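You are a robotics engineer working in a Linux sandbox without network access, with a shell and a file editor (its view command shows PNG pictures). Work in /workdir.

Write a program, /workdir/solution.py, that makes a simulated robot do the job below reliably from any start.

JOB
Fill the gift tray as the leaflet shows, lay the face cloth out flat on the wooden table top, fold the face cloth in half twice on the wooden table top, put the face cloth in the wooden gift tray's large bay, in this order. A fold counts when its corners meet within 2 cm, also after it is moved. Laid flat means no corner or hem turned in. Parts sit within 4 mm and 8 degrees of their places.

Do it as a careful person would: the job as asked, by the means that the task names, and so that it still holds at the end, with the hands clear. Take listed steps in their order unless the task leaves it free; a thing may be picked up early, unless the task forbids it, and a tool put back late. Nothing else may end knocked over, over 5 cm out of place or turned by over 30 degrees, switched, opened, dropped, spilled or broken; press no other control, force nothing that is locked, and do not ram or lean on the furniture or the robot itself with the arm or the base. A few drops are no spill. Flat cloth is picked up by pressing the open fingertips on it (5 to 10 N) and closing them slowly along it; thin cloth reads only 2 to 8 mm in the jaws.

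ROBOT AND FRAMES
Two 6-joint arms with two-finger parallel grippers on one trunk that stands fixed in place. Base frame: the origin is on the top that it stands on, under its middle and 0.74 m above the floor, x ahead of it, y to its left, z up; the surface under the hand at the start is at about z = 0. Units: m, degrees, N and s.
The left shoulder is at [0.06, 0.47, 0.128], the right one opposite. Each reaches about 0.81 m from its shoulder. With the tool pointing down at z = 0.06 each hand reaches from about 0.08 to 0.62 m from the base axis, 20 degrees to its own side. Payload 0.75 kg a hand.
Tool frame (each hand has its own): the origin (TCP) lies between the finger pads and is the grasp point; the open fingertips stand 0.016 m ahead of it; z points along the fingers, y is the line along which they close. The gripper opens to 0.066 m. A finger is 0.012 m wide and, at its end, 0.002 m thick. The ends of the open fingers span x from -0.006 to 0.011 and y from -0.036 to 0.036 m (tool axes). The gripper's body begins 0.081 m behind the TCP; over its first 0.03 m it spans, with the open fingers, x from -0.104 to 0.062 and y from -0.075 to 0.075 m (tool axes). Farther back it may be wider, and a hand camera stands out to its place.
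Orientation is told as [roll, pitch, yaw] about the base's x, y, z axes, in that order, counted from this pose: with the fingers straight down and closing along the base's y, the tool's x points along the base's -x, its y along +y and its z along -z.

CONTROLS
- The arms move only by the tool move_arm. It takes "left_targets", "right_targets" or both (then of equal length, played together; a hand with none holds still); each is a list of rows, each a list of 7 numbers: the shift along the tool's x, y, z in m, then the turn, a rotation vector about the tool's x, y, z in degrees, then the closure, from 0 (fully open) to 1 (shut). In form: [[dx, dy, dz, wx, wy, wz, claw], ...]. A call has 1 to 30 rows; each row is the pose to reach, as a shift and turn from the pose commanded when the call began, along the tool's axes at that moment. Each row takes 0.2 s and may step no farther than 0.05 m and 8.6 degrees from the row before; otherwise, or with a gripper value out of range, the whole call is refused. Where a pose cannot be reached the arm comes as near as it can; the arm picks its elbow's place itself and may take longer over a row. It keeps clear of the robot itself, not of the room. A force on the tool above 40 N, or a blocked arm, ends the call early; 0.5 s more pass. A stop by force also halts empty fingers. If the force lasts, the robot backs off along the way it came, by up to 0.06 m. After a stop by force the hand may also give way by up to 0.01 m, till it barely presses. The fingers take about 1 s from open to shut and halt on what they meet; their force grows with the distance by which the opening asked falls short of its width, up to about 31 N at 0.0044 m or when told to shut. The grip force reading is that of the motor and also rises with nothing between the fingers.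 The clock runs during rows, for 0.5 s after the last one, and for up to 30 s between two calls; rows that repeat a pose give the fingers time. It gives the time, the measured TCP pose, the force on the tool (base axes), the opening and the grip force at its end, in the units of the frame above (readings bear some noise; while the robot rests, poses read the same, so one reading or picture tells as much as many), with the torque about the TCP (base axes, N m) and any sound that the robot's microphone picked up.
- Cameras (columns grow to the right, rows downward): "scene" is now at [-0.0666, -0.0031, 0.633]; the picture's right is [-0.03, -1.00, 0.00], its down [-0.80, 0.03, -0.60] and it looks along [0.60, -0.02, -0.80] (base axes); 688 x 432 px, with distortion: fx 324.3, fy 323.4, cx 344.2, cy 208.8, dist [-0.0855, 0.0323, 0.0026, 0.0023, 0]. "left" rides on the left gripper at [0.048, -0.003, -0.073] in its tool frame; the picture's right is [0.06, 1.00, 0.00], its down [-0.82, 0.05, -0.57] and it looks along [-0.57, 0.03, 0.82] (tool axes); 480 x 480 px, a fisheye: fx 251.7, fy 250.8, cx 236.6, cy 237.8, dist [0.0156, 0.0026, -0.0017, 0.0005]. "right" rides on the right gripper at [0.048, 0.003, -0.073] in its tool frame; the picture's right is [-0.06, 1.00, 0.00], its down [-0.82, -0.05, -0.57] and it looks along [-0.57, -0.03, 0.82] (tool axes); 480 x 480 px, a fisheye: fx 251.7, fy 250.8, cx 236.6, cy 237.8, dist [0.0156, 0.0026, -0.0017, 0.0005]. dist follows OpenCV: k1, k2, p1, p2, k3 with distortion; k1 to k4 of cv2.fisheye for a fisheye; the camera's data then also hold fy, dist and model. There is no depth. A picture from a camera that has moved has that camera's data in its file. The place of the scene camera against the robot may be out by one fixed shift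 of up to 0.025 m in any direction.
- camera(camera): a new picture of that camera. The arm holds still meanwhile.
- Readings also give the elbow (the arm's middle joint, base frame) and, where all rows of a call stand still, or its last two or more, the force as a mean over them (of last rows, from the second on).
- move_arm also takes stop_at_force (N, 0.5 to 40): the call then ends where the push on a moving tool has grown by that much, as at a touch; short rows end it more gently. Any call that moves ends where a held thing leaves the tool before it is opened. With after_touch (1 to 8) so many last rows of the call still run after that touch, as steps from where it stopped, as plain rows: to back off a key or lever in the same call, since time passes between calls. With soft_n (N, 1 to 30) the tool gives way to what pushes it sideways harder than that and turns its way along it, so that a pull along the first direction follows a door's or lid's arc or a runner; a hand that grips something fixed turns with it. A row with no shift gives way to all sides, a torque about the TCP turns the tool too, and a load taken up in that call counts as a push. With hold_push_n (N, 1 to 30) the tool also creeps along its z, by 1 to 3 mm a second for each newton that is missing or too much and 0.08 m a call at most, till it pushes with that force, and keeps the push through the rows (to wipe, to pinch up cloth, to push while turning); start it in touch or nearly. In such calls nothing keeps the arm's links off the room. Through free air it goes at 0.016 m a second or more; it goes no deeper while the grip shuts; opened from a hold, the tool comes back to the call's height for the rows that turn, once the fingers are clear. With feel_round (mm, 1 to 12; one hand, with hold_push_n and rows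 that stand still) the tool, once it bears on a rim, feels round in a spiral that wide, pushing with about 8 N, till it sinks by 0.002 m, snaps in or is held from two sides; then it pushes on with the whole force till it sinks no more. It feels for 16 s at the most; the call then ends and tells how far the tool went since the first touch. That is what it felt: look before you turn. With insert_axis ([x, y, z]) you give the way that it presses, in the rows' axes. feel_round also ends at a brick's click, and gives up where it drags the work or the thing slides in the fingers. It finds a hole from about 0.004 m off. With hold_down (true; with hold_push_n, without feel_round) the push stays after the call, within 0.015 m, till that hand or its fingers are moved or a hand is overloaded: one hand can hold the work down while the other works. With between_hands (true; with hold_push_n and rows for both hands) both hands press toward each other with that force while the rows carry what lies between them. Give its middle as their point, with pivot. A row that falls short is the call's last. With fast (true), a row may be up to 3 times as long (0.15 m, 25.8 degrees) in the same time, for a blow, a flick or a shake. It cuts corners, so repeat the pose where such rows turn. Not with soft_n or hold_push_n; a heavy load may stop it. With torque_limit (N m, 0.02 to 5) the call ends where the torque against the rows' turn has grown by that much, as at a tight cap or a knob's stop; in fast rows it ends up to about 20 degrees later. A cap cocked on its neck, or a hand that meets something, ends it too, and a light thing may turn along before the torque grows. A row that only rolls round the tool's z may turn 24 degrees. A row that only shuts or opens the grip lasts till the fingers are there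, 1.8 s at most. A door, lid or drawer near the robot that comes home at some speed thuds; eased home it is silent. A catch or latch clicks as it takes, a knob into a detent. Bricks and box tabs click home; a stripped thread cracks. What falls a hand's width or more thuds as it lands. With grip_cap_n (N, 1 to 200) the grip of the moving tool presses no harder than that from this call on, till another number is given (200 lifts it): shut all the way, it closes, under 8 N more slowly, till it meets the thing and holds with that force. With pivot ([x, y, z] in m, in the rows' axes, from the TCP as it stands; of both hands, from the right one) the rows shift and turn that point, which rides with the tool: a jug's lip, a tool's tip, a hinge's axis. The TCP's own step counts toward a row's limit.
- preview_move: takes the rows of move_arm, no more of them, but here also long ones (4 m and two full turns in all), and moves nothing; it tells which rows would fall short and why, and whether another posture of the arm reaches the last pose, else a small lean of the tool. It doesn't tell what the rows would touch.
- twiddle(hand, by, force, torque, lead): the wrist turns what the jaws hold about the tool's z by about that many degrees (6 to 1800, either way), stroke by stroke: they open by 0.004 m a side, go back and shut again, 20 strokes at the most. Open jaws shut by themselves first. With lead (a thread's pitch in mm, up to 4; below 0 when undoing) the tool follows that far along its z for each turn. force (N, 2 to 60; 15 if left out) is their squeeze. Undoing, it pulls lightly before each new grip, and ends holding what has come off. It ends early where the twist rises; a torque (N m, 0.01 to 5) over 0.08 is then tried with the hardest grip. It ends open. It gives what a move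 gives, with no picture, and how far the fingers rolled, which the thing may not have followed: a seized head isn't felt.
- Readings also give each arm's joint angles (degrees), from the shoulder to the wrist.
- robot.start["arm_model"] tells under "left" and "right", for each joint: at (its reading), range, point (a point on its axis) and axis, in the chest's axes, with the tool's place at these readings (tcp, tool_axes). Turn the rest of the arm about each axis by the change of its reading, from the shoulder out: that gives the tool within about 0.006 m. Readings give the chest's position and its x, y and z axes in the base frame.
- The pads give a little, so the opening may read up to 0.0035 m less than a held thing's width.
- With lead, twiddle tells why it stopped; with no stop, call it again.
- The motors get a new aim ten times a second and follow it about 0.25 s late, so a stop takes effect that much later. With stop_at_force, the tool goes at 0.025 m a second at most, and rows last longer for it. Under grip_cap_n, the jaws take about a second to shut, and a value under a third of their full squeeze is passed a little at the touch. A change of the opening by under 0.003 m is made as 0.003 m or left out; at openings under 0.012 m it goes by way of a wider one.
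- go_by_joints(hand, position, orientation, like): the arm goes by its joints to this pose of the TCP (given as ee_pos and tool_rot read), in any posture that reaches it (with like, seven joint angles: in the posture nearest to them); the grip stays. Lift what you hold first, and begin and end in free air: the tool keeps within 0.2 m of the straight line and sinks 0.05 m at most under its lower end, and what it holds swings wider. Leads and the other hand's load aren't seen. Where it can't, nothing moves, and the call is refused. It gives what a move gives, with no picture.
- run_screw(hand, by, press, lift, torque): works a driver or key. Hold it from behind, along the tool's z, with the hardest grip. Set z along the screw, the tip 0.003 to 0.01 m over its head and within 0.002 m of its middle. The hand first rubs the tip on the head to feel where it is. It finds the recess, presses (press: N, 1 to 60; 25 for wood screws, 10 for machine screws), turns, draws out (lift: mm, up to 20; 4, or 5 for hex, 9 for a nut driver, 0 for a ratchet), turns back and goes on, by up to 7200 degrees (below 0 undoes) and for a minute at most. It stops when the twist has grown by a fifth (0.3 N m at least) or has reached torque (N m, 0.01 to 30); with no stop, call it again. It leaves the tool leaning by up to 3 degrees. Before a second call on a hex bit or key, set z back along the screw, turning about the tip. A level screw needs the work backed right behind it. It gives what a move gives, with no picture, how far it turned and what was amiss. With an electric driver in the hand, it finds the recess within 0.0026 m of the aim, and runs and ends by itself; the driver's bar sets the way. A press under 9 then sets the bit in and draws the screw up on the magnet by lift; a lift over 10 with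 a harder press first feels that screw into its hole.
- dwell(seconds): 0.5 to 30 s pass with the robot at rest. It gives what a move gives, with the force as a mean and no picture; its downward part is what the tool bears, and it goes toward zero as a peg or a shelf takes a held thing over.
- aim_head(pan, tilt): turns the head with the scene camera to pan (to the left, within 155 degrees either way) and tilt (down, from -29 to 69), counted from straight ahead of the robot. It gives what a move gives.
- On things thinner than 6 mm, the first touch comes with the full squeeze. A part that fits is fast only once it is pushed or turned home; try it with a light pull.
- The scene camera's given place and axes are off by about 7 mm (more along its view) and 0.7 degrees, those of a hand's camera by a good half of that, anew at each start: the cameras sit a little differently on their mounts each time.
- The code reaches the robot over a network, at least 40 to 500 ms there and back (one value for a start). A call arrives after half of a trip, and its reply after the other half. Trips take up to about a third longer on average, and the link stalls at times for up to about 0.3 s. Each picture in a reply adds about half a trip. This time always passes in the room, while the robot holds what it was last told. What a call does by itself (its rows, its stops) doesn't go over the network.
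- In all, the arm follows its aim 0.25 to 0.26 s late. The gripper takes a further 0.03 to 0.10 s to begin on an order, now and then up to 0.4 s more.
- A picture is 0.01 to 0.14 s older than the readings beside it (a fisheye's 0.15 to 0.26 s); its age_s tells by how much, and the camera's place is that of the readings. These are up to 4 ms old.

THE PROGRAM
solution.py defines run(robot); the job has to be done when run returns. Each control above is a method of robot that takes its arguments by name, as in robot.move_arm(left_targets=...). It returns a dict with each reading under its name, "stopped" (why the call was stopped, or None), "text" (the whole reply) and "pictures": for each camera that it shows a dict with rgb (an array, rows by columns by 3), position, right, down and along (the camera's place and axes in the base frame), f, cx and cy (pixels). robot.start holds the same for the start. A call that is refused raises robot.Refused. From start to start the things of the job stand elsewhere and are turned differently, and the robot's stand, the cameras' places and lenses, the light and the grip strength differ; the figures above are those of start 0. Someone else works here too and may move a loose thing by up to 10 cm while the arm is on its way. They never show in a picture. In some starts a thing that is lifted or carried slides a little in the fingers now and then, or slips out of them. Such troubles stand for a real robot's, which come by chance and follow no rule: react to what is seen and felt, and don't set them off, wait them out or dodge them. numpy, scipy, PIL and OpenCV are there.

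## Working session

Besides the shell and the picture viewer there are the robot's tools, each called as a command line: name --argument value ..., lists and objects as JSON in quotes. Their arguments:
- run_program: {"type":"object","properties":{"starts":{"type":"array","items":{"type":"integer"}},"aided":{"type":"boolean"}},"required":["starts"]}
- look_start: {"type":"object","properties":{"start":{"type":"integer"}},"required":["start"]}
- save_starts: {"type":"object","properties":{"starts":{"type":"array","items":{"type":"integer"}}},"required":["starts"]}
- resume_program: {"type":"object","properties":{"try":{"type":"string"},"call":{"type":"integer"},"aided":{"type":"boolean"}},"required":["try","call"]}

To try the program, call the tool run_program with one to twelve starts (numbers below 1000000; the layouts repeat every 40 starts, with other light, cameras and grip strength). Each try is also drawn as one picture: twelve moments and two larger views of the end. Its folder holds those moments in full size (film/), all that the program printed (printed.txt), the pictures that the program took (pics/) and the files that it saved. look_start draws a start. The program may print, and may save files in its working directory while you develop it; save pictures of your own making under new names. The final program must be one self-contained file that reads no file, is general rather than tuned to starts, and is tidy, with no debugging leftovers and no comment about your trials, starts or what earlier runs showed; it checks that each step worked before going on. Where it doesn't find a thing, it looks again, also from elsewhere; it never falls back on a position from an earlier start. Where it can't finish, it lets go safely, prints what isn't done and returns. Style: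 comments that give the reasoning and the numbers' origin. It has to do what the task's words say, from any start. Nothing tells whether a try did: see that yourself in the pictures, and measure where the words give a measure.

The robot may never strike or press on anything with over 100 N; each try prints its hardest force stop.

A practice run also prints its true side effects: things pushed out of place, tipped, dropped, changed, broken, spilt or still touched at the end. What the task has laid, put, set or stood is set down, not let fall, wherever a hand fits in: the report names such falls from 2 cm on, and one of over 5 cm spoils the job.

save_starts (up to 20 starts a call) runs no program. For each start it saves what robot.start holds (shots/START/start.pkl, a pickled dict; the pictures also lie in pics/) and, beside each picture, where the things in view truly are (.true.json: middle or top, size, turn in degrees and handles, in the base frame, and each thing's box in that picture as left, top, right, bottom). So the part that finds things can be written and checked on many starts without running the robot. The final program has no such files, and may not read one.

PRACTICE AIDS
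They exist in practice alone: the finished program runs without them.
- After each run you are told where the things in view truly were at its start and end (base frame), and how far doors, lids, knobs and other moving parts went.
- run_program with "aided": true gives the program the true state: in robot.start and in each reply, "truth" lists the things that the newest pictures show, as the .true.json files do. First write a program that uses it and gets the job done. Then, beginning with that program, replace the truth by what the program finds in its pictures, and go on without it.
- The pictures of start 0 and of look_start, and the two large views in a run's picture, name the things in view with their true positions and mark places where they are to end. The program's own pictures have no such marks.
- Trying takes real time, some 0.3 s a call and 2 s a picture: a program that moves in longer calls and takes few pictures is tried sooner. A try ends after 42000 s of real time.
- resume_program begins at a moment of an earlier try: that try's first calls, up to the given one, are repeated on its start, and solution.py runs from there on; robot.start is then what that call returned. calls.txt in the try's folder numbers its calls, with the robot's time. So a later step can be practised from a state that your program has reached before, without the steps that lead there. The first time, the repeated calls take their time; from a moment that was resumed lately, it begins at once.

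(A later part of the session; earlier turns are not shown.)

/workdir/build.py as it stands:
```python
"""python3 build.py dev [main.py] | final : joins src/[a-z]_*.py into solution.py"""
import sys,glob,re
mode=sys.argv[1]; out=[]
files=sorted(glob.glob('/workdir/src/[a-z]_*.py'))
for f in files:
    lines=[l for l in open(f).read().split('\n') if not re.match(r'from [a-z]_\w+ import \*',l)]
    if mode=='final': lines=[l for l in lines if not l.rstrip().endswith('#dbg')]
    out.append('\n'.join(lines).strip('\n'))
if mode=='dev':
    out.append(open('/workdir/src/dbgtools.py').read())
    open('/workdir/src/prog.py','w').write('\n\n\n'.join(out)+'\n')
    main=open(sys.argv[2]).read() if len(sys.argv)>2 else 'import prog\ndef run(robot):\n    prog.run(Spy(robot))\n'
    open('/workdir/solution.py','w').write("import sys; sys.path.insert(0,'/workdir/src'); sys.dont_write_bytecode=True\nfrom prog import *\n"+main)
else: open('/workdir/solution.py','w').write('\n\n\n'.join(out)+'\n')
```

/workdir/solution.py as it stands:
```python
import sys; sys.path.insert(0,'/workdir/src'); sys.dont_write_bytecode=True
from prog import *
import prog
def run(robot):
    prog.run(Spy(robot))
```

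View /workdir/tmp/m.png

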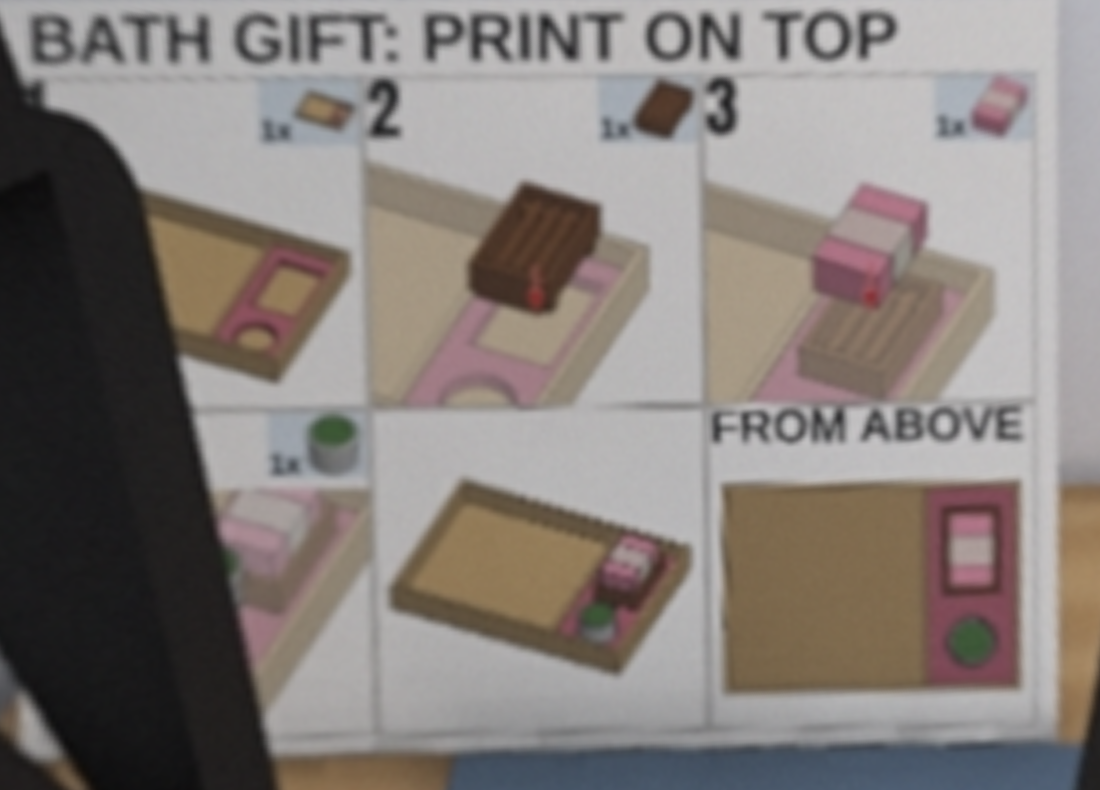

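```bash
cd /workdir; python3 build.py final; python3 tmp/unused.py; awk 'length>120' solution.py | wc -l; cp solution.py tmp/final_139.py; diff tmp/final_117.py solution.py; sed -n 1,330p solution.py
```

```text
def __init__ 115
def __init__ 190
def __init__ 248
def __init__ 447
def __init__ 687
def __init__ 765
def __init__ 1068
def __init__ 1099
def __init__ 1527
def __init__ 1544
def __init__ 1696
undefined set()
0
1676c1676
< RELEASE = 0.035             # the stack is let go this far beyond the bay's middle: the outer finger just has room
---
> RELEASE = 0.033             # the stack is let go this far beyond the bay's middle: the outer finger just has room
1930,1931c1930,1933
<         def rolled(facing):     # so the outer finger is on the table when the inner one is on the stack
<             return down(facing - 90, 14, facing + 180)
---
>         def rolled(facing):
>             """The outer finger must stay on the table till it is under the lowest crease, while the inner
>             one, 19 mm higher, bears on the stack just enough not to slip."""
>             return down(facing - 90, 17, facing + 180)
1941,1942c1943,1944
<         start = middle + (self.close_up(arm, middle + 0.075 * ahead, 4).extent(middle, ahead, 0.04) - 0.026) * ahead
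<         self.press({arm: (start, rolled(heading(ahead)))}, 0.009, PINCH_PUSH)
---
>         start = middle + (self.close_up(arm, middle + 0.075 * ahead, 4).extent(middle, ahead, 0.04) - 0.025) * ahead
>         self.press({arm: (start, rolled(heading(ahead)))}, 0.011, PINCH_PUSH)
"""Fills the gift tray, spreads the face cloth, folds it twice and lays it in the tray's large bay.

1. The cameras and arms are calibrated on the tray, since their readings are off by more than its pockets allow.
2. The left hand sets the soap dish, the soap and the tin into their places, watching part and pocket in one
   picture.  A part that has been moved or has slipped is sought again and, if it has fallen over, set upright.
3. Both hands hang the cloth up by a hem and lay it out, then fold it toward the robot.  The right hand folds
   it once more, and the left one tows it into the bay.

Each step is chosen by a fresh look at how things lie, so one that has not worked is done again.
"""
import contextlib
import copy
import itertools

import cv2
import numpy as np
from scipy.optimize import least_squares
from scipy.spatial.transform import Rotation

# ----------------------------------------------------------------------------
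# Geometry.  Poses are 4 x 4 matrices in the base frame; angles are degrees.
# ----------------------------------------------------------------------------
FINGERS_DOWN = np.diag([-1.0, 1.0, -1.0])     # tool axes at roll = pitch = yaw = 0
UP = np.array([0.0, 0.0, 1.0])


def vec(*values):
    return np.array(values, float)


def unit(v):
    v = np.asarray(v, float)
    return v / np.maximum(np.linalg.norm(v, axis=-1, keepdims=True), 1e-12)


def at(xy, z):
    return vec(xy[0], xy[1], z)


def heading(v):
    return float(np.degrees(np.arctan2(v[1], v[0])))


def toward(angle):
    return vec(np.cos(np.radians(angle)), np.sin(np.radians(angle)))


def wrap(angle, period=360.0):
    return (angle + period / 2) % period - period / 2


def turn(rotvec):
    return Rotation.from_rotvec(rotvec, degrees=True).as_matrix()


def rotvec_of(R):
    return Rotation.from_matrix(R).as_rotvec(degrees=True)


def pose(p, R=None):
    T = np.eye(4)
    T[:3, 3] = p
    if R is not None:
        T[:3, :3] = R
    return T


def flat_pose(xy, z, yaw):
    return pose(at(xy, z), turn(UP * yaw))


def yaw_of(T):
    return heading(T[:2, 0])


def tilt_of(T):
    return float(np.degrees(np.arccos(np.clip(T[2, 2], -1, 1))))


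def apply(T, points):
    return points @ T[:3, :3].T + T[:3, 3]


def nudged(T, d):
    """T shifted by d[:3] and turned about its own origin by d[3:], both in base axes."""
    return pose(T[:3, 3] + d[:3], turn(d[3:6]) @ T[:3, :3])


def offset(T, T0):
    """The d for which nudged(T0, d) is T."""
    return np.r_[T[:3, 3] - T0[:3, 3], rotvec_of(T[:3, :3] @ T0[:3, :3].T)]


def tool_axes(rpy):
    return Rotation.from_euler('xyz', rpy, degrees=True).as_matrix() @ FINGERS_DOWN


def down(yaw, lean=0.0, lean_heading=0.0):
    """Tool axes with the fingers down, their tips swung by `lean` toward a heading."""
    return turn(lean * at(toward(lean_heading - 90), 0)) @ tool_axes([0, 0, yaw])


# ----------------------------------------------------------------------------
# Pictures
# ----------------------------------------------------------------------------
def tints(rgb):
    """Redness and blueness (logs of the ratios to green, blind to shade) and the light."""
    rgb = rgb + 4
    return np.log(rgb[..., 0] / rgb[..., 1]), np.log(rgb[..., 2] / rgb[..., 1]), rgb.max(-1)


class View:
    """One picture with its lens and the pose of its camera."""

    def __init__(self, picture):
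        self.rgb = np.asarray(picture['rgb'], np.float32)
        axes = np.column_stack([picture['right'], picture['down'], picture['along']])
        self.told = pose(picture['position'], Rotation.from_matrix(axes).as_matrix())
        self.T = self.told.copy()
        self.focal = vec(picture['f'], picture.get('fy', picture['f']))
        self.centre = vec(picture['cx'], picture['cy'])
        self.K = np.array([[self.focal[0], 0, self.centre[0]],
                           [0, self.focal[1], self.centre[1]], [0, 0, 1]])
        self.fisheye = 'fish' in str(picture.get('model'))
        self.dist = vec(*picture.get('dist', [0] * 5))
        self.fingers = []       # those of the hand that carries the camera, as part of a scene

    def project(self, points, T=None):
        """Pixels of base-frame points (far outside the picture if behind the lens)."""
        T = self.T if T is None else T
        c = (points - T[:3, 3]) @ T[:3, :3]
        xy, z = c[..., :2], c[..., 2:]
        if self.fisheye:
            r = np.maximum(np.linalg.norm(xy, axis=-1, keepdims=True), 1e-9)
            a = np.minimum(np.arctan2(r, z), 1.5)
            m = xy / r * a * np.polyval([*self.dist[3::-1], 1], a * a)
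        else:
            k1, k2, p1, p2, k3 = self.dist
            xy = np.clip(xy / np.maximum(z, 1e-6), -1.6, 1.6)
            x, y = xy[..., :1], xy[..., 1:]
            r2 = x * x + y * y
            m = xy * np.polyval([k3, k2, k1, 1], r2) + np.concatenate(
                [2 * p1 * x * y + p2 * (r2 + 2 * x * x), p1 * (r2 + 2 * y * y) + 2 * p2 * x * y], -1)
        return m * self.focal + self.centre

    def rays(self, pixels):
        """Unit directions of pixels in the base frame."""
        pixels = np.asarray(pixels, float).reshape(-1, 1, 2)
        undistort = cv2.fisheye.undistortPoints if self.fisheye else cv2.undistortPoints
        m = undistort(pixels, self.K, self.dist)[:, 0] if len(pixels) else pixels[:, 0]
        return unit(np.column_stack([m, np.ones(len(m))])) @ self.T[:3, :3].T

    def on_level(self, pixels, z):
        """Where the pixels' rays meet the level plane at height z."""
        d, c = self.rays(pixels), self.T[:3, 3]
        return c + d * ((z - c[2]) / np.minimum(d[:, 2:], -1e-3))

    def shows(self, pixels, margin=4):
        h, w = self.rgb.shape[:2]
        u, v = pixels[..., 0], pixels[..., 1]
        inside = (u > margin) & (v > margin) & (u < w - 1 - margin) & (v < h - 1 - margin)
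        if self.fisheye:        # the lens's image circle ends 1.07 rad off its axis
            inside &= np.linalg.norm((pixels - self.centre) / self.focal, axis=-1) < 1.05
        return inside

    def sample(self, pixels, image=None):
        image = self.rgb if image is None else image
        pixels = pixels.astype(np.float32)
        return cv2.remap(image, pixels[..., 0], pixels[..., 1], cv2.INTER_LINEAR,
                         borderMode=cv2.BORDER_REPLICATE)

    def mask(self, test):
        return test(*tints(cv2.GaussianBlur(self.rgb, (0, 0), 0.8))).astype(np.uint8)


# ----------------------------------------------------------------------------
# Fitting solid models to a picture.  A model's edges are projected, the colour
# step that each should show is predicted by casting a ray on either side of
# it, and the pose is moved till the predicted steps lie on the seen ones.
# ----------------------------------------------------------------------------
WOOD = vec(185, 146, 100)       # the table top; every picture is balanced to this colour
HAZE = 10                       # added before taking a hue, so that the noise of near-black has none
MIDDLE_HEIGHTS = 0.008, 0.082   # of a fallen part, on the bare table or on top of the soap, with 5 mm of margin
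SIDE_SHADE = 0.62               # upright faces get about this share of the light on level ones


class Solid:
    """A convex block between two level outlines (counter-clockwise), maybe with holes."""

    def __init__(self, foot, z0, z1, colour, top=None, holes=()):
        top = foot if top is None else top
        self.low = np.column_stack([foot, np.full(len(foot), z0)])
        self.high = np.column_stack([top, np.full(len(top), z1)])
        sides = unit(np.cross(np.roll(self.low, -1, 0) - self.low, self.high - self.low))
        self.normals = np.vstack([sides, UP, -UP])
        self.levels = np.r_[np.sum(sides * self.low, 1), z1, -z0]
        self.colour, self.holes = vec(*colour), holes

    def span(self, origin, dirs):
        """Where rays enter and leave the block, and the faces there."""
        slope = dirs @ self.normals.T
        t = (self.levels - self.normals @ origin) / np.where(np.abs(slope) < 1e-9, 1e-9, slope)
        t_in, t_out = np.where(slope < 0, t, -9), np.where(slope >= 0, t, 9)
        return t_in.max(1), t_out.min(1), t_in.argmax(1), t_out.argmin(1)

    def hit(self, origin, dirs):
        """Range to the block along each ray (inf for a miss) and the upward part of the face hit."""
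        t_in, t_out, face, _ = self.span(origin, dirs)
        up = self.normals[face, 2]
        for hole in self.holes:
            h_in, h_out, _, h_face = hole.span(origin, dirs)
            through = (h_in < t_in + 1e-6) & (h_out > t_in)
            t_in, up = np.where(through, h_out, t_in), np.where(through, -hole.normals[h_face, 2], up)
        return np.where((t_in < t_out - 1e-6) & (t_in > 0), t_in, np.inf), up

    def gaps(self, points):
        """About how far each point is outside the block; its holes are open at the top."""
        gaps = (points @ self.normals.T - self.levels).max(1)
        for hole in self.holes:
            gaps = np.maximum(gaps, -np.delete(points @ hole.normals.T - hole.levels, -2, 1).max(1))
        return gaps

    def edges(self):
        pairs = [(ring, np.roll(ring, -1, 0)) for ring in (self.low, self.high)] + [(self.low, self.high)]
        own = np.concatenate([np.stack(pair, 1) for pair in pairs])
        return np.concatenate([own] + [hole.edges() for hole in self.holes])


def rectangle(x0, x1, y0, y1):
    return vec([x0, y0], [x1, y0], [x1, y1], [x0, y1])


def centred(size_x, size_y, x=0.0, y=0.0):
    return rectangle(x - size_x / 2, x + size_x / 2, y - size_y / 2, y + size_y / 2)


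def circle(radius, x=0.0, y=0.0):
    return np.array([radius * toward(a) + (x, y) for a in range(0, 360, 10)])


class Model:
    """Solids in one frame, with points spread along their edges.

    It is recognised by the patch of colour that passes the test `own`; that patch lies
    within `radius` of the point `pivot`.
    """

    def __init__(self, solids, spacing=0.003, own=None, pivot=(0, 0, 0), radius=0.1):
        self.solids, self.own, self.pivot, self.radius = solids, own, vec(*pivot), radius
        points, tangents = [], []
        for a, b in np.concatenate([s.edges() for s in solids]):
            n = max(1, round(np.linalg.norm(b - a) / spacing))
            points.append(a + (np.arange(n)[:, None] + 0.5) / n * (b - a))
            tangents.append(np.tile(unit(b - a), (n, 1)))
        self.points, self.tangents = np.concatenate(points), np.concatenate(tangents)


def balance(view):
    """Scales the picture's channels so that the table has its standard colour."""
    h, w = view.rgb.shape[:2]
    pixels = np.mgrid[8:w:8, 8:h:8].reshape(2, -1).T
    pixels = pixels[view.shows(pixels)]
    spots = view.on_level(pixels, 0.0)
    colours = view.rgb[pixels[:, 1], pixels[:, 0]] + 1
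    red, blue = np.log(colours[:, 0] / colours[:, 1]), np.log(colours[:, 2] / colours[:, 1])
    wood = (spots[:, 0] < 0.8) & (red > 0.1) & (red < 0.4) & (blue < -0.22) & (colours[:, 1] > 60)
    if wood.sum() > 40:
        view.rgb = view.rgb * (WOOD / np.median(colours[wood], 0)).astype(np.float32)
    return view


def render(view, scene, pixels):
    """Expected colour (zero where unknown) and range at the pixels for a scene of (model, pose) pairs."""
    dirs = view.rays(pixels)
    ranges, colours = np.full(len(dirs), np.inf), np.zeros((len(dirs), 3))
    for model, T in scene:
        origin, local = (view.T[:3, 3] - T[:3, 3]) @ T[:3, :3], dirs @ T[:3, :3]
        for solid in model.solids:
            t, up = solid.hit(origin, local)
            nearer = t < ranges - 1e-5
            ranges[nearer] = t[nearer]
            colours[nearer] = solid.colour * np.where(up[nearer, None] > 0.9, 1.0, SIDE_SHADE)
    return colours, ranges


def looks(rgb):
    """Hue and a little of the brightness: shadows change the latter, so it counts less."""
    return np.concatenate([unit(rgb + HAZE), 0.12 * np.log(rgb.sum(-1, keepdims=True) + 3 * HAZE)], -1)


def visible_edges(view, scene):
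    """The edge points of the scene's first model that should show as a clean step.

    Gives them with their pixels, normals in the picture, and the looks of both sides;
    the first side is always a known surface, the second is nan if it is not.
    """
    model, T = scene[0]
    points = apply(T, model.points)
    pixels = view.project(points)
    along = view.project(points + 0.001 * model.tangents @ T[:3, :3].T) - pixels
    distance = np.linalg.norm(points - view.T[:3, 3], axis=1)
    # Edges that point nearly at the camera have no clear direction in the picture.
    keep = view.shows(pixels, 6) & (np.linalg.norm(along, axis=1) * distance > 0.0003 * view.focal[0])
    points, pixels, distance = model.points[keep], pixels[keep], distance[keep]
    normal = unit(along[keep])[:, ::-1] * (1, -1)
    colours, ranges = render(view, scene, np.concatenate([pixels + k * normal for k in (-0.1, 0.1, -1.5, 1.5)]))
    sides, ranges = looks(colours).reshape(4, -1, 4), ranges.reshape(4, -1)
    step, beyond = sides[1] - sides[0], np.abs(sides[:2] - sides[2:]).max(0)
    # No second step may lie within the blur's width; beside a step in hue, one in shade does no harm.
    in_hue = np.linalg.norm(step[:, :3], axis=1) > 0.05
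    alone = (beyond[:, :3].max(1) < 0.025) & (in_hue | (beyond[:, 3] < 0.01))
    keep = (np.abs(ranges[:2].min(0) - distance) < 0.0015) & (np.linalg.norm(step, axis=1) > 0.03) & alone
    sides = np.where(colours.reshape(4, -1, 3)[:2].any(-1, keepdims=True), sides[:2], np.nan)
    flip = np.isnan(sides[0, :, :1])
    normal, sides = np.where(flip, -normal, normal), np.where(flip, sides[::-1], sides)
    return points[keep], pixels[keep], normal[keep], sides[0, keep], sides[1, keep]


def find_edges(view, scene, reach):
    """Looks up to `reach` pixels across each visible edge point for the step that it should make.

    Gives the model's points, their normals, the pixels found (nan for none) and weights.
    """
    points, pixels, normal, first, second = visible_edges(view, scene)
    if not len(points):
        return points, normal, pixels, np.zeros(0)
    ks = np.arange(-reach - 2.5, reach + 2.6, 0.5)
    line = pixels[:, None] + ks[:, None] * normal[:, None]
    along = normal[:, None, ::-1] * (1, -1)
    profile = np.mean([view.sample(line + k * along) for k in (-1.5, 0, 1.5)], 0)
```

run_program --starts '[207,208,209,210,211,212,213,214,215,216,217,218]'

```text
start 207: the program ran to its end; ended at 381 s after 248 calls; force stops 0; side effects: none; picture: runs/139_start207/film.png
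truly, at the start (base frame, m): wooden gift tray middle [0.313, 0.457, 0.018], turned -90.0 degrees; slatted soap dish middle [0.486, 0.535, 0.024], turned -90.0 degrees; blossom bath soap middle [0.486, 0.445, 0.021], turned -90.0 degrees; hand balm tin middle [0.485, 0.304, 0.022], turned 140.0 degrees; face cloth middle [0.493, -0.362, 0.007], its own corners [[0.492, -0.414, 0.008], [0.672, -0.471, 0.024], [0.405, -0.354, 0.008], [0.345, -0.227, 0.003]], 62% lying open; wooden table top top [0.346, 0.12, 0.0], turned -90.0 degrees; wooden gift tray's large bay top [0.313, 0.504, 0.006], turned -90.0 degrees; gift board middle [0.486, 0.45, 0.004], turned -90.0 degrees; bath gift leaflet middle [0.64, 0.553, 0.133], turned -91.0 degrees
truly, at the end (base frame, m): wooden gift tray middle [0.313, 0.457, 0.018], turned -90.0 degrees; slatted soap dish middle [0.348, 0.357, 0.022], turned -91.0 degrees; blossom bath soap middle [0.348, 0.357, 0.045], turned -90.0 degrees; hand balm tin middle [0.256, 0.358, 0.023], turned 148.0 degrees; face cloth middle [0.314, 0.508, 0.019], its own corners [[0.241, 0.447, 0.034], [0.229, 0.45, 0.023], [0.229, 0.452, 0.016], [0.238, 0.45, 0.009]], 27% lying open; wooden table top top [0.346, 0.12, 0.0], turned -90.0 degrees; wooden gift tray's large bay top [0.313, 0.504, 0.006], turned -90.0 degrees; microwave door middle [0.346, -0.804, 0.311], turned to 0.0 degrees (shut 0.0, open 100.0); gift board middle [0.486, 0.45, 0.004], turned -90.0 degrees; bath gift leaflet middle [0.64, 0.553, 0.133], turned -91.0 degrees; top left sink unit drawer middle [0.375, -0.891, 0.047], slid to 0.0 (shut 0.0, open 0.475)
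truly, parts that move: microwave door turns from 0 (shut) to 100 (open) degrees: 0 at the start, 0 to 0 on the way, 0 at the end; microwave turntable turns from 0 (shut) to 90 (open) degrees: 0 at the start, 0 to 0 on the way, 0 at the end; top left sink unit drawer slides from 0 (shut) to 475 (open) mm: 0 at the start, 0 to 0 on the way, 0 at the end
The gift tray is filled, with the folded face cloth in its large bay.

start 208: the program ran to its end; ended at 377 s after 290 calls; force stops 0; side effects: none; picture: runs/139_start208/film.png
truly, at the start (base frame, m): wooden gift tray middle [0.316, 0.39, 0.018], turned -90.0 degrees; slatted soap dish middle [0.486, 0.485, 0.024], turned -90.0 degrees; blossom bath soap middle [0.486, 0.395, 0.021], turned -90.0 degrees; hand balm tin middle [0.469, 0.248, 0.021], turned 28.0 degrees; face cloth middle [0.39, -0.416, 0.007], its own corners [[0.381, -0.468, 0.008], [0.551, -0.55, 0.024], [0.304, -0.395, 0.008], [0.262, -0.261, 0.003]], 62% lying open; wooden table top top [0.346, 0.07, 0.0], turned -90.0 degrees; wooden gift tray's large bay top [0.316, 0.437, 0.006], turned -90.0 degrees; gift board middle [0.486, 0.4, 0.004], turned -90.0 degrees; bath gift leaflet middle [0.636, 0.5, 0.133], turned -90.0 degrees
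truly, at the end (base frame, m): wooden gift tray middle [0.313, 0.39, 0.018], turned -91.0 degrees; slatted soap dish middle [0.348, 0.289, 0.022], turned -91.0 degrees; blossom bath soap middle [0.348, 0.289, 0.045], turned -91.0 degrees; hand balm tin middle [0.255, 0.29, 0.023], turned 45.0 degrees; face cloth middle [0.311, 0.43, 0.019], its own corners [[0.233, 0.378, 0.032], [0.219, 0.382, 0.021], [0.22, 0.378, 0.016], [0.23, 0.374, 0.009]], 26% lying open; wooden table top top [0.346, 0.07, 0.0], turned -90.0 degrees; wooden gift tray's large bay top [0.313, 0.437, 0.006], turned -91.0 degrees; microwave door middle [0.346, -0.854, 0.311], turned to 0.0 degrees (shut 0.0, open 100.0); gift board middle [0.486, 0.4, 0.004], turned -90.0 degrees; bath gift leaflet middle [0.636, 0.5, 0.133], turned -90.0 degrees
truly, parts that move: microwave door turns from 0 (shut) to 100 (open) degrees: 0 at the start, 0 to 0 on the way, 0 at the end; microwave turntable turns from 0 (shut) to 90 (open) degrees: 0 at the start, 0 to 0 on the way, 0 at the end
The gift tray is filled, with the folded face cloth in its large bay.

start 209: the program ran to its end; ended at 835 s after 554 calls; force stops 0; side effects: none; picture: runs/139_start209/film.png
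truly, at the start (base frame, m): wooden gift tray middle [0.316, 0.44, 0.018], turned -90.0 degrees; slatted soap dish middle [0.486, 0.535, 0.024], turned -90.0 degrees; blossom bath soap middle [0.486, 0.445, 0.021], turned -90.0 degrees; hand balm tin middle [0.465, 0.379, 0.025], turned 169.0 degrees; face cloth middle [0.375, -0.344, 0.007], its own corners [[0.348, -0.389, 0.008], [0.478, -0.527, 0.024], [0.301, -0.294, 0.008], [0.31, -0.154, 0.003]], 62% lying open; wooden table top top [0.346, 0.12, 0.0], turned -90.0 degrees; wooden gift tray's large bay top [0.316, 0.487, 0.006], turned -90.0 degrees; gift board middle [0.486, 0.45, 0.004], turned -90.0 degrees
truly, at the end (base frame, m): wooden gift tray middle [0.318, 0.44, 0.018], turned -90.0 degrees; slatted soap dish middle [0.355, 0.341, 0.022], turned -90.0 degrees; blossom bath soap middle [0.356, 0.341, 0.045], turned -90.0 degrees; hand balm tin middle [0.264, 0.341, 0.023], turned 172.0 degrees; face cloth middle [0.283, -0.004, 0.016], its own corners [[0.298, -0.146, 0.003], [0.283, 0.084, 0.035], [0.229, 0.053, 0.023], [0.223, 0.082, 0.009]], 34% lying open; wooden table top top [0.346, 0.12, 0.0], turned -90.0 degrees; wooden gift tray's large bay top [0.318, 0.487, 0.006], turned -90.0 degrees; microwave door middle [0.346, -0.804, 0.311], turned to 0.0 degrees (shut 0.0, open 100.0); gift board middle [0.486, 0.45, 0.004], turned -90.0 degrees; microwave turntable middle [0.512, -0.812, 0.219], turned to 0.0 degrees (shut 0.0, open 90.0); bath gift leaflet middle [0.636, 0.55, 0.133], turned -90.0 degrees; top left sink unit drawer middle [0.375, -0.891, 0.047], slid to 0.0 (shut 0.0, open 0.475)
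truly, parts that move: microwave door turns from 0 (shut) to 100 (open) degrees: 0 at the start, 0 to 0 on the way, 0 at the end; top left sink unit drawer slides from 0 (shut) to 475 (open) mm: 0 at the start, 0 to 0 on the way, 0 at the end; microwave turntable turns from 0 (shut) to 90 (open) degrees: 0 at the start, 0 to 0 on the way, 0 at the end
Trying again, since the right hand cannot reach [ 0.27 -0.01  0.05]
Trying again, since the face cloth's corner is not where it was
Trying again, since the right hand cannot reach [ 0.29 -0.1   0.05]
Not done: spread the face cloth, fold it twice and put it in the large bay.  Reason: the face cloth is not laid out flat.

start 210: the program ran to its end; ended at 320 s after 252 calls; force stops 0; side effects: none; picture: runs/139_start210/film.png
truly, at the start (base frame, m): wooden gift tray middle [0.316, 0.44, 0.018], turned -90.0 degrees; slatted soap dish middle [0.486, 0.535, 0.024], turned -90.0 degrees; blossom bath soap middle [0.486, 0.445, 0.021], turned -90.0 degrees; hand balm tin middle [0.461, 0.324, 0.025], turned 180.0 degrees; face cloth middle [0.413, -0.368, 0.007], its own corners [[0.394, -0.416, 0.008], [0.544, -0.531, 0.024], [0.332, -0.331, 0.008], [0.318, -0.191, 0.003]], 62% lying open; wooden table top top [0.346, 0.12, 0.0], turned -90.0 degrees; wooden gift tray's large bay top [0.316, 0.487, 0.006], turned -90.0 degrees; gift board middle [0.486, 0.45, 0.004], turned -90.0 degrees; bath gift leaflet middle [0.636, 0.55, 0.133], turned -90.0 degrees; microwave door middle [0.346, -0.804, 0.311], turned to 0.0 degrees (shut 0.0, open 100.0)
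truly, at the end (base frame, m): wooden gift tray middle [0.316, 0.44, 0.018], turned -90.0 degrees; slatted soap dish middle [0.351, 0.34, 0.022], turned -90.0 degrees; blossom bath soap middle [0.351, 0.341, 0.045], turned -90.0 degrees; hand balm tin middle [0.259, 0.34, 0.023], turned -177.0 degrees; face cloth middle [0.316, 0.487, 0.019], its own corners [[0.241, 0.43, 0.031], [0.231, 0.431, 0.022], [0.228, 0.427, 0.016], [0.242, 0.428, 0.009]], 28% lying open; wooden table top top [0.346, 0.12, 0.0], turned -90.0 degrees; wooden gift tray's large bay top [0.316, 0.487, 0.006], turned -90.0 degrees; microwave door middle [0.346, -0.804, 0.311], turned to 0.0 degrees (shut 0.0, open 100.0); gift board middle [0.486, 0.45, 0.004], turned -90.0 degrees; bath gift leaflet middle [0.636, 0.55, 0.133], turned -90.0 degrees
truly, parts that move: microwave door turns from 0 (shut) to 100 (open) degrees: 0 at the start, 0 to 0 on the way, 0 at the end; top left sink unit drawer slides from 0 (shut) to 475 (open) mm: 0 at the start, 0 to 0 on the way, 0 at the end
The gift tray is filled, with the folded face cloth in its large bay.

start 211: the program ran to its end; ended at 351 s after 254 calls; force stops 0; side effects: none; picture: runs/139_start211/film.png
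truly, at the start (base frame, m): wooden gift tray middle [0.309, 0.423, 0.018], turned -88.0 degrees; slatted soap dish middle [0.486, 0.535, 0.024], turned -90.0 degrees; blossom bath soap middle [0.486, 0.445, 0.021], turned -90.0 degrees; hand balm tin middle [0.432, 0.208, 0.017], turned -79.0 degrees; face cloth middle [0.463, -0.336, 0.007], its own corners [[0.469, -0.388, 0.008], [0.656, -0.419, 0.024], [0.374, -0.341, 0.008], [0.297, -0.224, 0.003]], 62% lying open; wooden table top top [0.346, 0.12, 0.0], turned -90.0 degrees; wooden gift tray's large bay top [0.307, 0.47, 0.006], turned -88.0 degrees
truly, at the end (base frame, m): wooden gift tray middle [0.309, 0.421, 0.018], turned -88.0 degrees; slatted soap dish middle [0.349, 0.322, 0.022], turned -88.0 degrees; blossom bath soap middle [0.349, 0.322, 0.045], turned -88.0 degrees; hand balm tin middle [0.257, 0.32, 0.023], turned -62.0 degrees; face cloth middle [0.31, 0.467, 0.019], its own corners [[0.243, 0.4, 0.033], [0.229, 0.4, 0.022], [0.233, 0.401, 0.015], [0.244, 0.399, 0.009]], 27% lying open; wooden table top top [0.346, 0.12, 0.0], turned -90.0 degrees; wooden gift tray's large bay top [0.308, 0.468, 0.006], turned -88.0 degrees; microwave door middle [0.346, -0.804, 0.311], turned to 0.0 degrees (shut 0.0, open 100.0); gift board middle [0.486, 0.45, 0.004], turned -90.0 degrees; bath gift leaflet middle [0.636, 0.55, 0.133], turned -90.0 degrees
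truly, parts that move: microwave door turns from 0 (shut) to 100 (open) degrees: 0 at the start, 0 to 0 on the way, 0 at the end; top left sink unit drawer slides from 0 (shut) to 475 (open) mm: 0 at the start, 0 to 0 on the way, 0 at the end
The gift tray is filled, with the folded face cloth in its large bay.

start 212: the program ran to its end; ended at 399 s after 282 calls; force stops 0; side effects: none; picture: runs/139_start212/film.png
truly, at the start (base frame, m): wooden gift tray middle [0.316, 0.44, 0.018], turned -90.0 degrees; slatted soap dish middle [0.486, 0.535, 0.024], turned -90.0 degrees; blossom bath soap middle [0.487, 0.47, 0.021], turned 89.0 degrees; hand balm tin middle [0.466, 0.306, 0.023], turned -118.0 degrees; face cloth middle [0.471, -0.358, 0.007], its own corners [[0.455, -0.408, 0.008], [0.614, -0.511, 0.024], [0.387, -0.327, 0.008], [0.363, -0.189, 0.003]], 62% lying open; wooden table top top [0.346, 0.12, 0.0], turned -90.0 degrees; wooden gift tray's large bay top [0.316, 0.487, 0.006], turned -90.0 degrees; gift board middle [0.486, 0.45, 0.004], turned -90.0 degrees; bath gift leaflet middle [0.647, 0.534, 0.133], turned -89.0 degrees
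truly, at the end (base frame, m): wooden gift tray middle [0.319, 0.439, 0.018], turned -90.0 degrees; slatted soap dish middle [0.355, 0.339, 0.022], turned -90.0 degrees; blossom bath soap middle [0.355, 0.338, 0.045], turned 90.0 degrees; hand balm tin middle [0.264, 0.338, 0.023], turned -113.0 degrees; face cloth middle [0.317, 0.488, 0.02], its own corners [[0.245, 0.427, 0.033], [0.231, 0.429, 0.021], [0.23, 0.431, 0.015], [0.244, 0.43, 0.009]], 26% lying open; wooden table top top [0.346, 0.12, 0.0], turned -90.0 degrees; wooden gift tray's large bay top [0.319, 0.486, 0.006], turned -90.0 degrees; microwave door middle [0.346, -0.804, 0.311], turned to 0.0 degrees (shut 0.0, open 100.0); gift board middle [0.486, 0.45, 0.004], turned -90.0 degrees; bath gift leaflet middle [0.647, 0.534, 0.133], turned -89.0 degrees; top left sink unit drawer middle [0.375, -0.891, 0.047], slid to 0.0 (shut 0.0, open 0.475)
truly, parts that move: microwave door turns from 0 (shut) to 100 (open) degrees: 0 at the start, 0 to 0 on the way, 0 at the end; microwave turntable turns from 0 (shut) to 90 (open) degrees: 0 at the start, 0 to 0 on the way, 0 at the end; top left sink unit drawer slides from 0 (shut) to 475 (open) mm: 0 at the start, 0 to 0 on the way, 0 at the end
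The gift tray is filled, with the folded face cloth in its large bay.

start 213: the program ran to its end; ended at 384 s after 295 calls; force stops 0; side effects: none; picture: runs/139_start213/film.png
truly, at the start (base frame, m): wooden gift tray middle [0.31, 0.454, 0.018], turned -90.0 degrees; slatted soap dish middle [0.486, 0.535, 0.024], turned -90.0 degrees; blossom bath soap middle [0.486, 0.445, 0.021], turned -90.0 degrees; hand balm tin middle [0.375, 0.233, 0.017], turned 13.0 degrees; face cloth middle [0.367, -0.361, 0.007], its own corners [[0.35, -0.41, 0.008], [0.504, -0.519, 0.024], [0.285, -0.326, 0.008], [0.266, -0.187, 0.003]], 62% lying open; wooden table top top [0.346, 0.12, 0.0], turned -90.0 degrees; wooden gift tray's large bay top [0.31, 0.501, 0.006], turned -90.0 degrees; microwave door middle [0.346, -0.804, 0.311], turned to 0.0 degrees (shut 0.0, open 100.0); gift board middle [0.486, 0.45, 0.004], turned -90.0 degrees
truly, at the end (base frame, m): wooden gift tray middle [0.313, 0.454, 0.018], turned -89.0 degrees; slatted soap dish middle [0.35, 0.354, 0.022], turned -89.0 degrees; blossom bath soap middle [0.349, 0.355, 0.045], turned -89.0 degrees; hand balm tin middle [0.257, 0.354, 0.023], turned 26.0 degrees; face cloth middle [0.314, 0.507, 0.019], its own corners [[0.245, 0.44, 0.033], [0.23, 0.443, 0.021], [0.232, 0.445, 0.015], [0.244, 0.444, 0.009]], 27% lying open; wooden table top top [0.346, 0.12, 0.0], turned -90.0 degrees; wooden gift tray's large bay top [0.313, 0.501, 0.006], turned -89.0 degrees; microwave door middle [0.346, -0.804, 0.311], turned to 0.0 degrees (shut 0.0, open 100.0); gift board middle [0.486, 0.45, 0.004], turned -90.0 degrees; bath gift leaflet middle [0.636, 0.55, 0.133],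 turned -90.0 degrees; microwave turntable middle [0.511, -0.812, 0.219], turned to 0.0 degrees (shut 0.0, open 90.0); top left sink unit drawer middle [0.375, -0.891, 0.047], slid to 0.0 (shut 0.0, open 0.475)
truly, parts that move: microwave door turns from 0 (shut) to 100 (open) degrees: 0 at the start, 0 to 0 on the way, 0 at the end; top left sink unit drawer slides from 0 (shut) to 475 (open) mm: 0 at the start, 0 to 0 on the way, 0 at the end; microwave turntable turns from 0 (shut) to 90 (open) degrees: 0 at the start, 0 to 0 on the way, 0 at the end
The gift tray is filled, with the folded face cloth in its large bay.

start 214: the program ran to its end; ended at 405 s after 291 calls; force stops 0; side effects: none; picture: runs/139_start214/film.png
truly, at the start (base frame, m): wooden gift tray middle [0.316, 0.44, 0.018], turned -90.0 degrees; slatted soap dish middle [0.486, 0.535, 0.024], turned -90.0 degrees; blossom bath soap middle [0.486, 0.445, 0.021], turned -90.0 degrees; hand balm tin middle [0.577, 0.254, 0.017], turned 152.0 degrees; face cloth middle [0.401, -0.354, 0.007], its own corners [[0.41, -0.405, 0.008], [0.598, -0.423, 0.024], [0.312, -0.364, 0.008], [0.227, -0.253, 0.003]], 62% lying open; wooden table top top [0.346, 0.12, 0.0], turned -90.0 degrees; wooden gift tray's large bay top [0.316, 0.487, 0.006], turned -90.0 degrees; gift board middle [0.486, 0.45, 0.004], turned -90.0 degrees
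truly, at the end (base frame, m): wooden gift tray middle [0.314, 0.443, 0.018], turned -90.0 degrees; slatted soap dish middle [0.348, 0.343, 0.022], turned -91.0 degrees; blossom bath soap middle [0.346, 0.344, 0.045], turned -91.0 degrees; hand balm tin middle [0.257, 0.344, 0.023], turned 150.0 degrees; face cloth middle [0.316, 0.487, 0.019], its own corners [[0.253, 0.415, 0.032], [0.239, 0.415, 0.024], [0.24, 0.419, 0.016], [0.247, 0.417, 0.009]], 26% lying open; wooden table top top [0.346, 0.12, 0.0], turned -90.0 degrees; wooden gift tray's large bay top [0.314, 0.49, 0.006], turned -90.0 degrees; microwave door middle [0.346, -0.804, 0.311], turned to 0.0 degrees (shut 0.0, open 100.0); gift board middle [0.486, 0.45, 0.004], turned -90.0 degrees; bath gift leaflet middle [0.644, 0.539, 0.133], turned -91.0 degrees; top left sink unit drawer middle [0.375, -0.891, 0.047], slid to 0.0 (shut 0.0, open 0.475)
truly, parts that move: microwave door turns from 0 (shut) to 100 (open) degrees: 0 at the start, 0 to 0 on the way, 0 at the end; top left sink unit drawer slides from 0 (shut) to 475 (open) mm: 0 at the start, 0 to 0 on the way, 0 at the end
The gift tray is filled, with the folded face cloth in its large bay.

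start 215: the program ran to its end; ended at 315 s after 231 calls; force stops 0; side effects: none; picture: runs/139_start215/film.png
truly, at the start (base frame, m): wooden gift tray middle [0.309, 0.446, 0.018], turned -93.0 degrees; slatted soap dish middle [0.486, 0.535, 0.024], turned -90.0 degrees; blossom bath soap middle [0.486, 0.445, 0.021], turned -90.0 degrees; hand balm tin middle [0.491, 0.267, 0.017], turned -52.0 degrees; face cloth middle [0.49, -0.331, 0.007], its own corners [[0.474, -0.381, 0.008], [0.634, -0.483, 0.024], [0.406, -0.3, 0.008], [0.381, -0.162, 0.003]], 62% lying open; wooden table top top [0.346, 0.12, 0.0], turned -90.0 degrees; wooden gift tray's large bay top [0.311, 0.493, 0.006], turned -93.0 degrees; gift board middle [0.486, 0.45, 0.004], turned -90.0 degrees; microwave door middle [0.346, -0.804, 0.311], turned to 0.0 degrees (shut 0.0, open 100.0); bath gift leaflet middle [0.636, 0.55, 0.133], turned -90.0 degrees; top left sink unit drawer middle [0.375, -0.891, 0.047], slid to 0.0 (shut 0.0, open 0.475)
truly, at the end (base frame, m): wooden gift tray middle [0.311, 0.446, 0.018], turned -92.0 degrees; slatted soap dish middle [0.344, 0.346, 0.022], turned -92.0 degrees; blossom bath soap middle [0.344, 0.345, 0.045], turned -92.0 degrees; hand balm tin middle [0.252, 0.348, 0.023], turned -54.0 degrees; face cloth middle [0.315, 0.493, 0.019], its own corners [[0.242, 0.433, 0.032], [0.232, 0.436, 0.024], [0.228, 0.436, 0.016], [0.235, 0.433, 0.009]], 27% lying open; wooden table top top [0.346, 0.12, 0.0], turned -90.0 degrees; wooden gift tray's large bay top [0.313, 0.493, 0.006], turned -92.0 degrees; microwave door middle [0.346, -0.804, 0.311], turned to 0.0 degrees (shut 0.0, open 100.0); gift board middle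 [0.486, 0.45, 0.004], turned -90.0 degrees; bath gift leaflet middle [0.636, 0.55, 0.133], turned -90.0 degrees; top left sink unit drawer middle [0.375, -0.891, 0.047], slid to 0.0 (shut 0.0, open 0.475)
truly, parts that move: microwave door turns from 0 (shut) to 100 (open) degrees: 0 at the start, 0 to 0 on the way, 0 at the end; top left sink unit drawer slides from 0 (shut) to 475 (open) mm: 0 at the start, 0 to 0 on the way, 0 at the end
The gift tray is filled, with the folded face cloth in its large bay.

start 216: the program ran to its end; ended at 327 s after 246 calls; force stops 0; side effects: none; picture: runs/139_start216/film.png
truly, at the start (base frame, m): wooden gift tray middle [0.316, 0.44, 0.018], turned -90.0 degrees; slatted soap dish middle [0.486, 0.535, 0.024], turned -90.0 degrees; blossom bath soap middle [0.486, 0.445, 0.021], turned -90.0 degrees; hand balm tin middle [0.48, 0.326, 0.025], turned -63.0 degrees; face cloth middle [0.385, -0.354, 0.007], its own corners [[0.389, -0.405, 0.008], [0.574, -0.442, 0.024], [0.296, -0.355, 0.008], [0.222, -0.236, 0.003]], 62% lying open; wooden table top top [0.346, 0.12, 0.0], turned -90.0 degrees; wooden gift tray's large bay top [0.316, 0.487, 0.006], turned -90.0 degrees; gift board middle [0.486, 0.45, 0.004], turned -90.0 degrees; bath gift leaflet middle [0.636, 0.55, 0.133], turned -90.0 degrees
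truly, at the end (base frame, m): wooden gift tray middle [0.316, 0.44, 0.018], turned -90.0 degrees; slatted soap dish middle [0.351, 0.34, 0.022], turned -90.0 degrees; blossom bath soap middle [0.352, 0.34, 0.045], turned -90.0 degrees; hand balm tin middle [0.259, 0.341, 0.023], turned -59.0 degrees; face cloth middle [0.316, 0.487, 0.02], its own corners [[0.238, 0.433, 0.032], [0.227, 0.433, 0.023], [0.228, 0.435, 0.016], [0.241, 0.431, 0.009]], 26% lying open; wooden table top top [0.346, 0.12, 0.0], turned -90.0 degrees; wooden gift tray's large bay top [0.316, 0.487, 0.006], turned -90.0 degrees; microwave door middle [0.346, -0.804, 0.311], turned to 0.0 degrees (shut 0.0, open 100.0); gift board middle [0.486, 0.45, 0.004], turned -90.0 degrees; bath gift leaflet middle [0.636, 0.55, 0.133], turned -90.0 degrees; top left sink unit drawer middle [0.375, -0.891, 0.047], slid to 0.0 (shut 0.0, open 0.475)
truly, parts that move: microwave door turns from 0 (shut) to 100 (open) degrees: 0 at the start, 0 to 0 on the way, 0 at the end; microwave turntable turns from 0 (shut) to 90 (open) degrees: 0 at the start, 0 to 0 on the way, 0 at the end; top left sink unit drawer slides from 0 (shut) to 475 (open) mm: 0 at the start, 0 to 0 on the way, 0 at the end
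The gift tray is filled, with the folded face cloth in its large bay.

start 217: the program ran to its end; ended at 454 s after 270 calls; force stops 0; side effects: none; picture: runs/139_start217/film.png
truly, at the start (base frame, m): wooden gift tray middle [0.311, 0.456, 0.018], turned -89.0 degrees; slatted soap dish middle [0.486, 0.535, 0.024], turned -90.0 degrees; blossom bath soap middle [0.486, 0.445, 0.021], turned -90.0 degrees; hand balm tin middle [0.412, 0.204, 0.017], turned 132.0 degrees; face cloth middle [0.391, -0.387, 0.007], its own corners [[0.381, -0.438, 0.008], [0.549, -0.524, 0.024], [0.305, -0.365, 0.008], [0.266, -0.23, 0.003]], 62% lying open; wooden table top top [0.346, 0.12, 0.0], turned -90.0 degrees; wooden gift tray's large bay top [0.31, 0.503, 0.006], turned -89.0 degrees; gift board middle [0.486, 0.45, 0.004], turned -90.0 degrees
truly, at the end (base frame, m): wooden gift tray middle [0.312, 0.456, 0.018], turned -89.0 degrees; slatted soap dish middle [0.35, 0.357, 0.022], turned -88.0 degrees; blossom bath soap middle [0.349, 0.358, 0.045], turned -89.0 degrees; hand balm tin middle [0.259, 0.354, 0.023], turned 153.0 degrees; face cloth middle [0.309, 0.502, 0.019], its own corners [[0.239, 0.437, 0.033], [0.225, 0.439, 0.021], [0.224, 0.441, 0.015], [0.238, 0.439, 0.009]], 27% lying open; wooden table top top [0.346, 0.12, 0.0], turned -90.0 degrees; wooden gift tray's large bay top [0.311, 0.503, 0.006], turned -89.0 degrees; microwave door middle [0.346, -0.804, 0.311], turned to 0.0 degrees (shut 0.0, open 100.0); gift board middle [0.486, 0.45, 0.004], turned -90.0 degrees; bath gift leaflet middle [0.636, 0.55, 0.133], turned -90.0 degrees; top left sink unit drawer middle [0.375, -0.891, 0.047], slid to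 0.0 (shut 0.0, open 0.475)
truly, parts that move: microwave door turns from 0 (shut) to 100 (open) degrees: 0 at the start, 0 to 0 on the way, 0 at the end; top left sink unit drawer slides from 0 (shut) to 475 (open) mm: 0 at the start, 0 to 0 on the way, 0 at the end
The gift tray is filled, with the folded face cloth in its large bay.

start 218: the program ran to its end; ended at 477 s after 304 calls; force stops 0; side effects: none; picture: runs/139_start218/film.png
truly, at the start (base frame, m): wooden gift tray middle [0.31, 0.441, 0.018], turned -90.0 degrees; slatted soap dish middle [0.476, 0.576, 0.02], turned 167.0 degrees; blossom bath soap middle [0.501, 0.422, 0.021], turned -5.0 degrees; hand balm tin middle [0.468, 0.337, 0.025], turned 16.0 degrees; face cloth middle [0.488, -0.343, 0.007], its own corners [[0.474, -0.393, 0.008], [0.636, -0.491, 0.024], [0.404, -0.315, 0.008], [0.374, -0.177, 0.003]], 62% lying open; wooden table top top [0.346, 0.12, 0.0], turned -90.0 degrees; wooden gift tray's large bay top [0.31, 0.488, 0.006], turned -90.0 degrees; gift board middle [0.486, 0.45, 0.004], turned -90.0 degrees; bath gift leaflet middle [0.639, 0.546, 0.133], turned -91.0 degrees
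truly, at the end (base frame, m): wooden gift tray middle [0.307, 0.44, 0.018], turned -90.0 degrees; slatted soap dish middle [0.342, 0.341, 0.022], turned 90.0 degrees; blossom bath soap middle [0.342, 0.34, 0.045], turned -90.0 degrees; hand balm tin middle [0.25, 0.339, 0.023], turned 16.0 degrees; face cloth middle [0.302, 0.485, 0.019], its own corners [[0.224, 0.432, 0.034], [0.211, 0.44, 0.024], [0.215, 0.429, 0.018], [0.225, 0.427, 0.009]], 27% lying open; wooden table top top [0.346, 0.12, 0.0], turned -90.0 degrees; wooden gift tray's large bay top [0.307, 0.487, 0.006], turned -90.0 degrees; microwave door middle [0.346, -0.804, 0.311], turned to 0.0 degrees (shut 0.0, open 100.0); gift board middle [0.486, 0.45, 0.004], turned -90.0 degrees; microwave turntable middle [0.512, -0.812, 0.219], turned to 0.0 degrees (shut 0.0, open 90.0); bath gift leaflet middle [0.639, 0.546, 0.133], turned -91.0 degrees
truly, parts that move: microwave door turns from 0 (shut) to 100 (open) degrees: 0 at the start, 0 to 0 on the way, 0 at the end; top left sink unit drawer slides from 0 (shut) to 475 (open) mm: 0 at the start, 0 to 0 on the way, 0 at the end; microwave turntable turns from 0 (shut) to 90 (open) degrees: 0 at the start, 0 to 0 on the way, 0 at the end
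The gift tray is filled, with the folded face cloth in its large bay.
```

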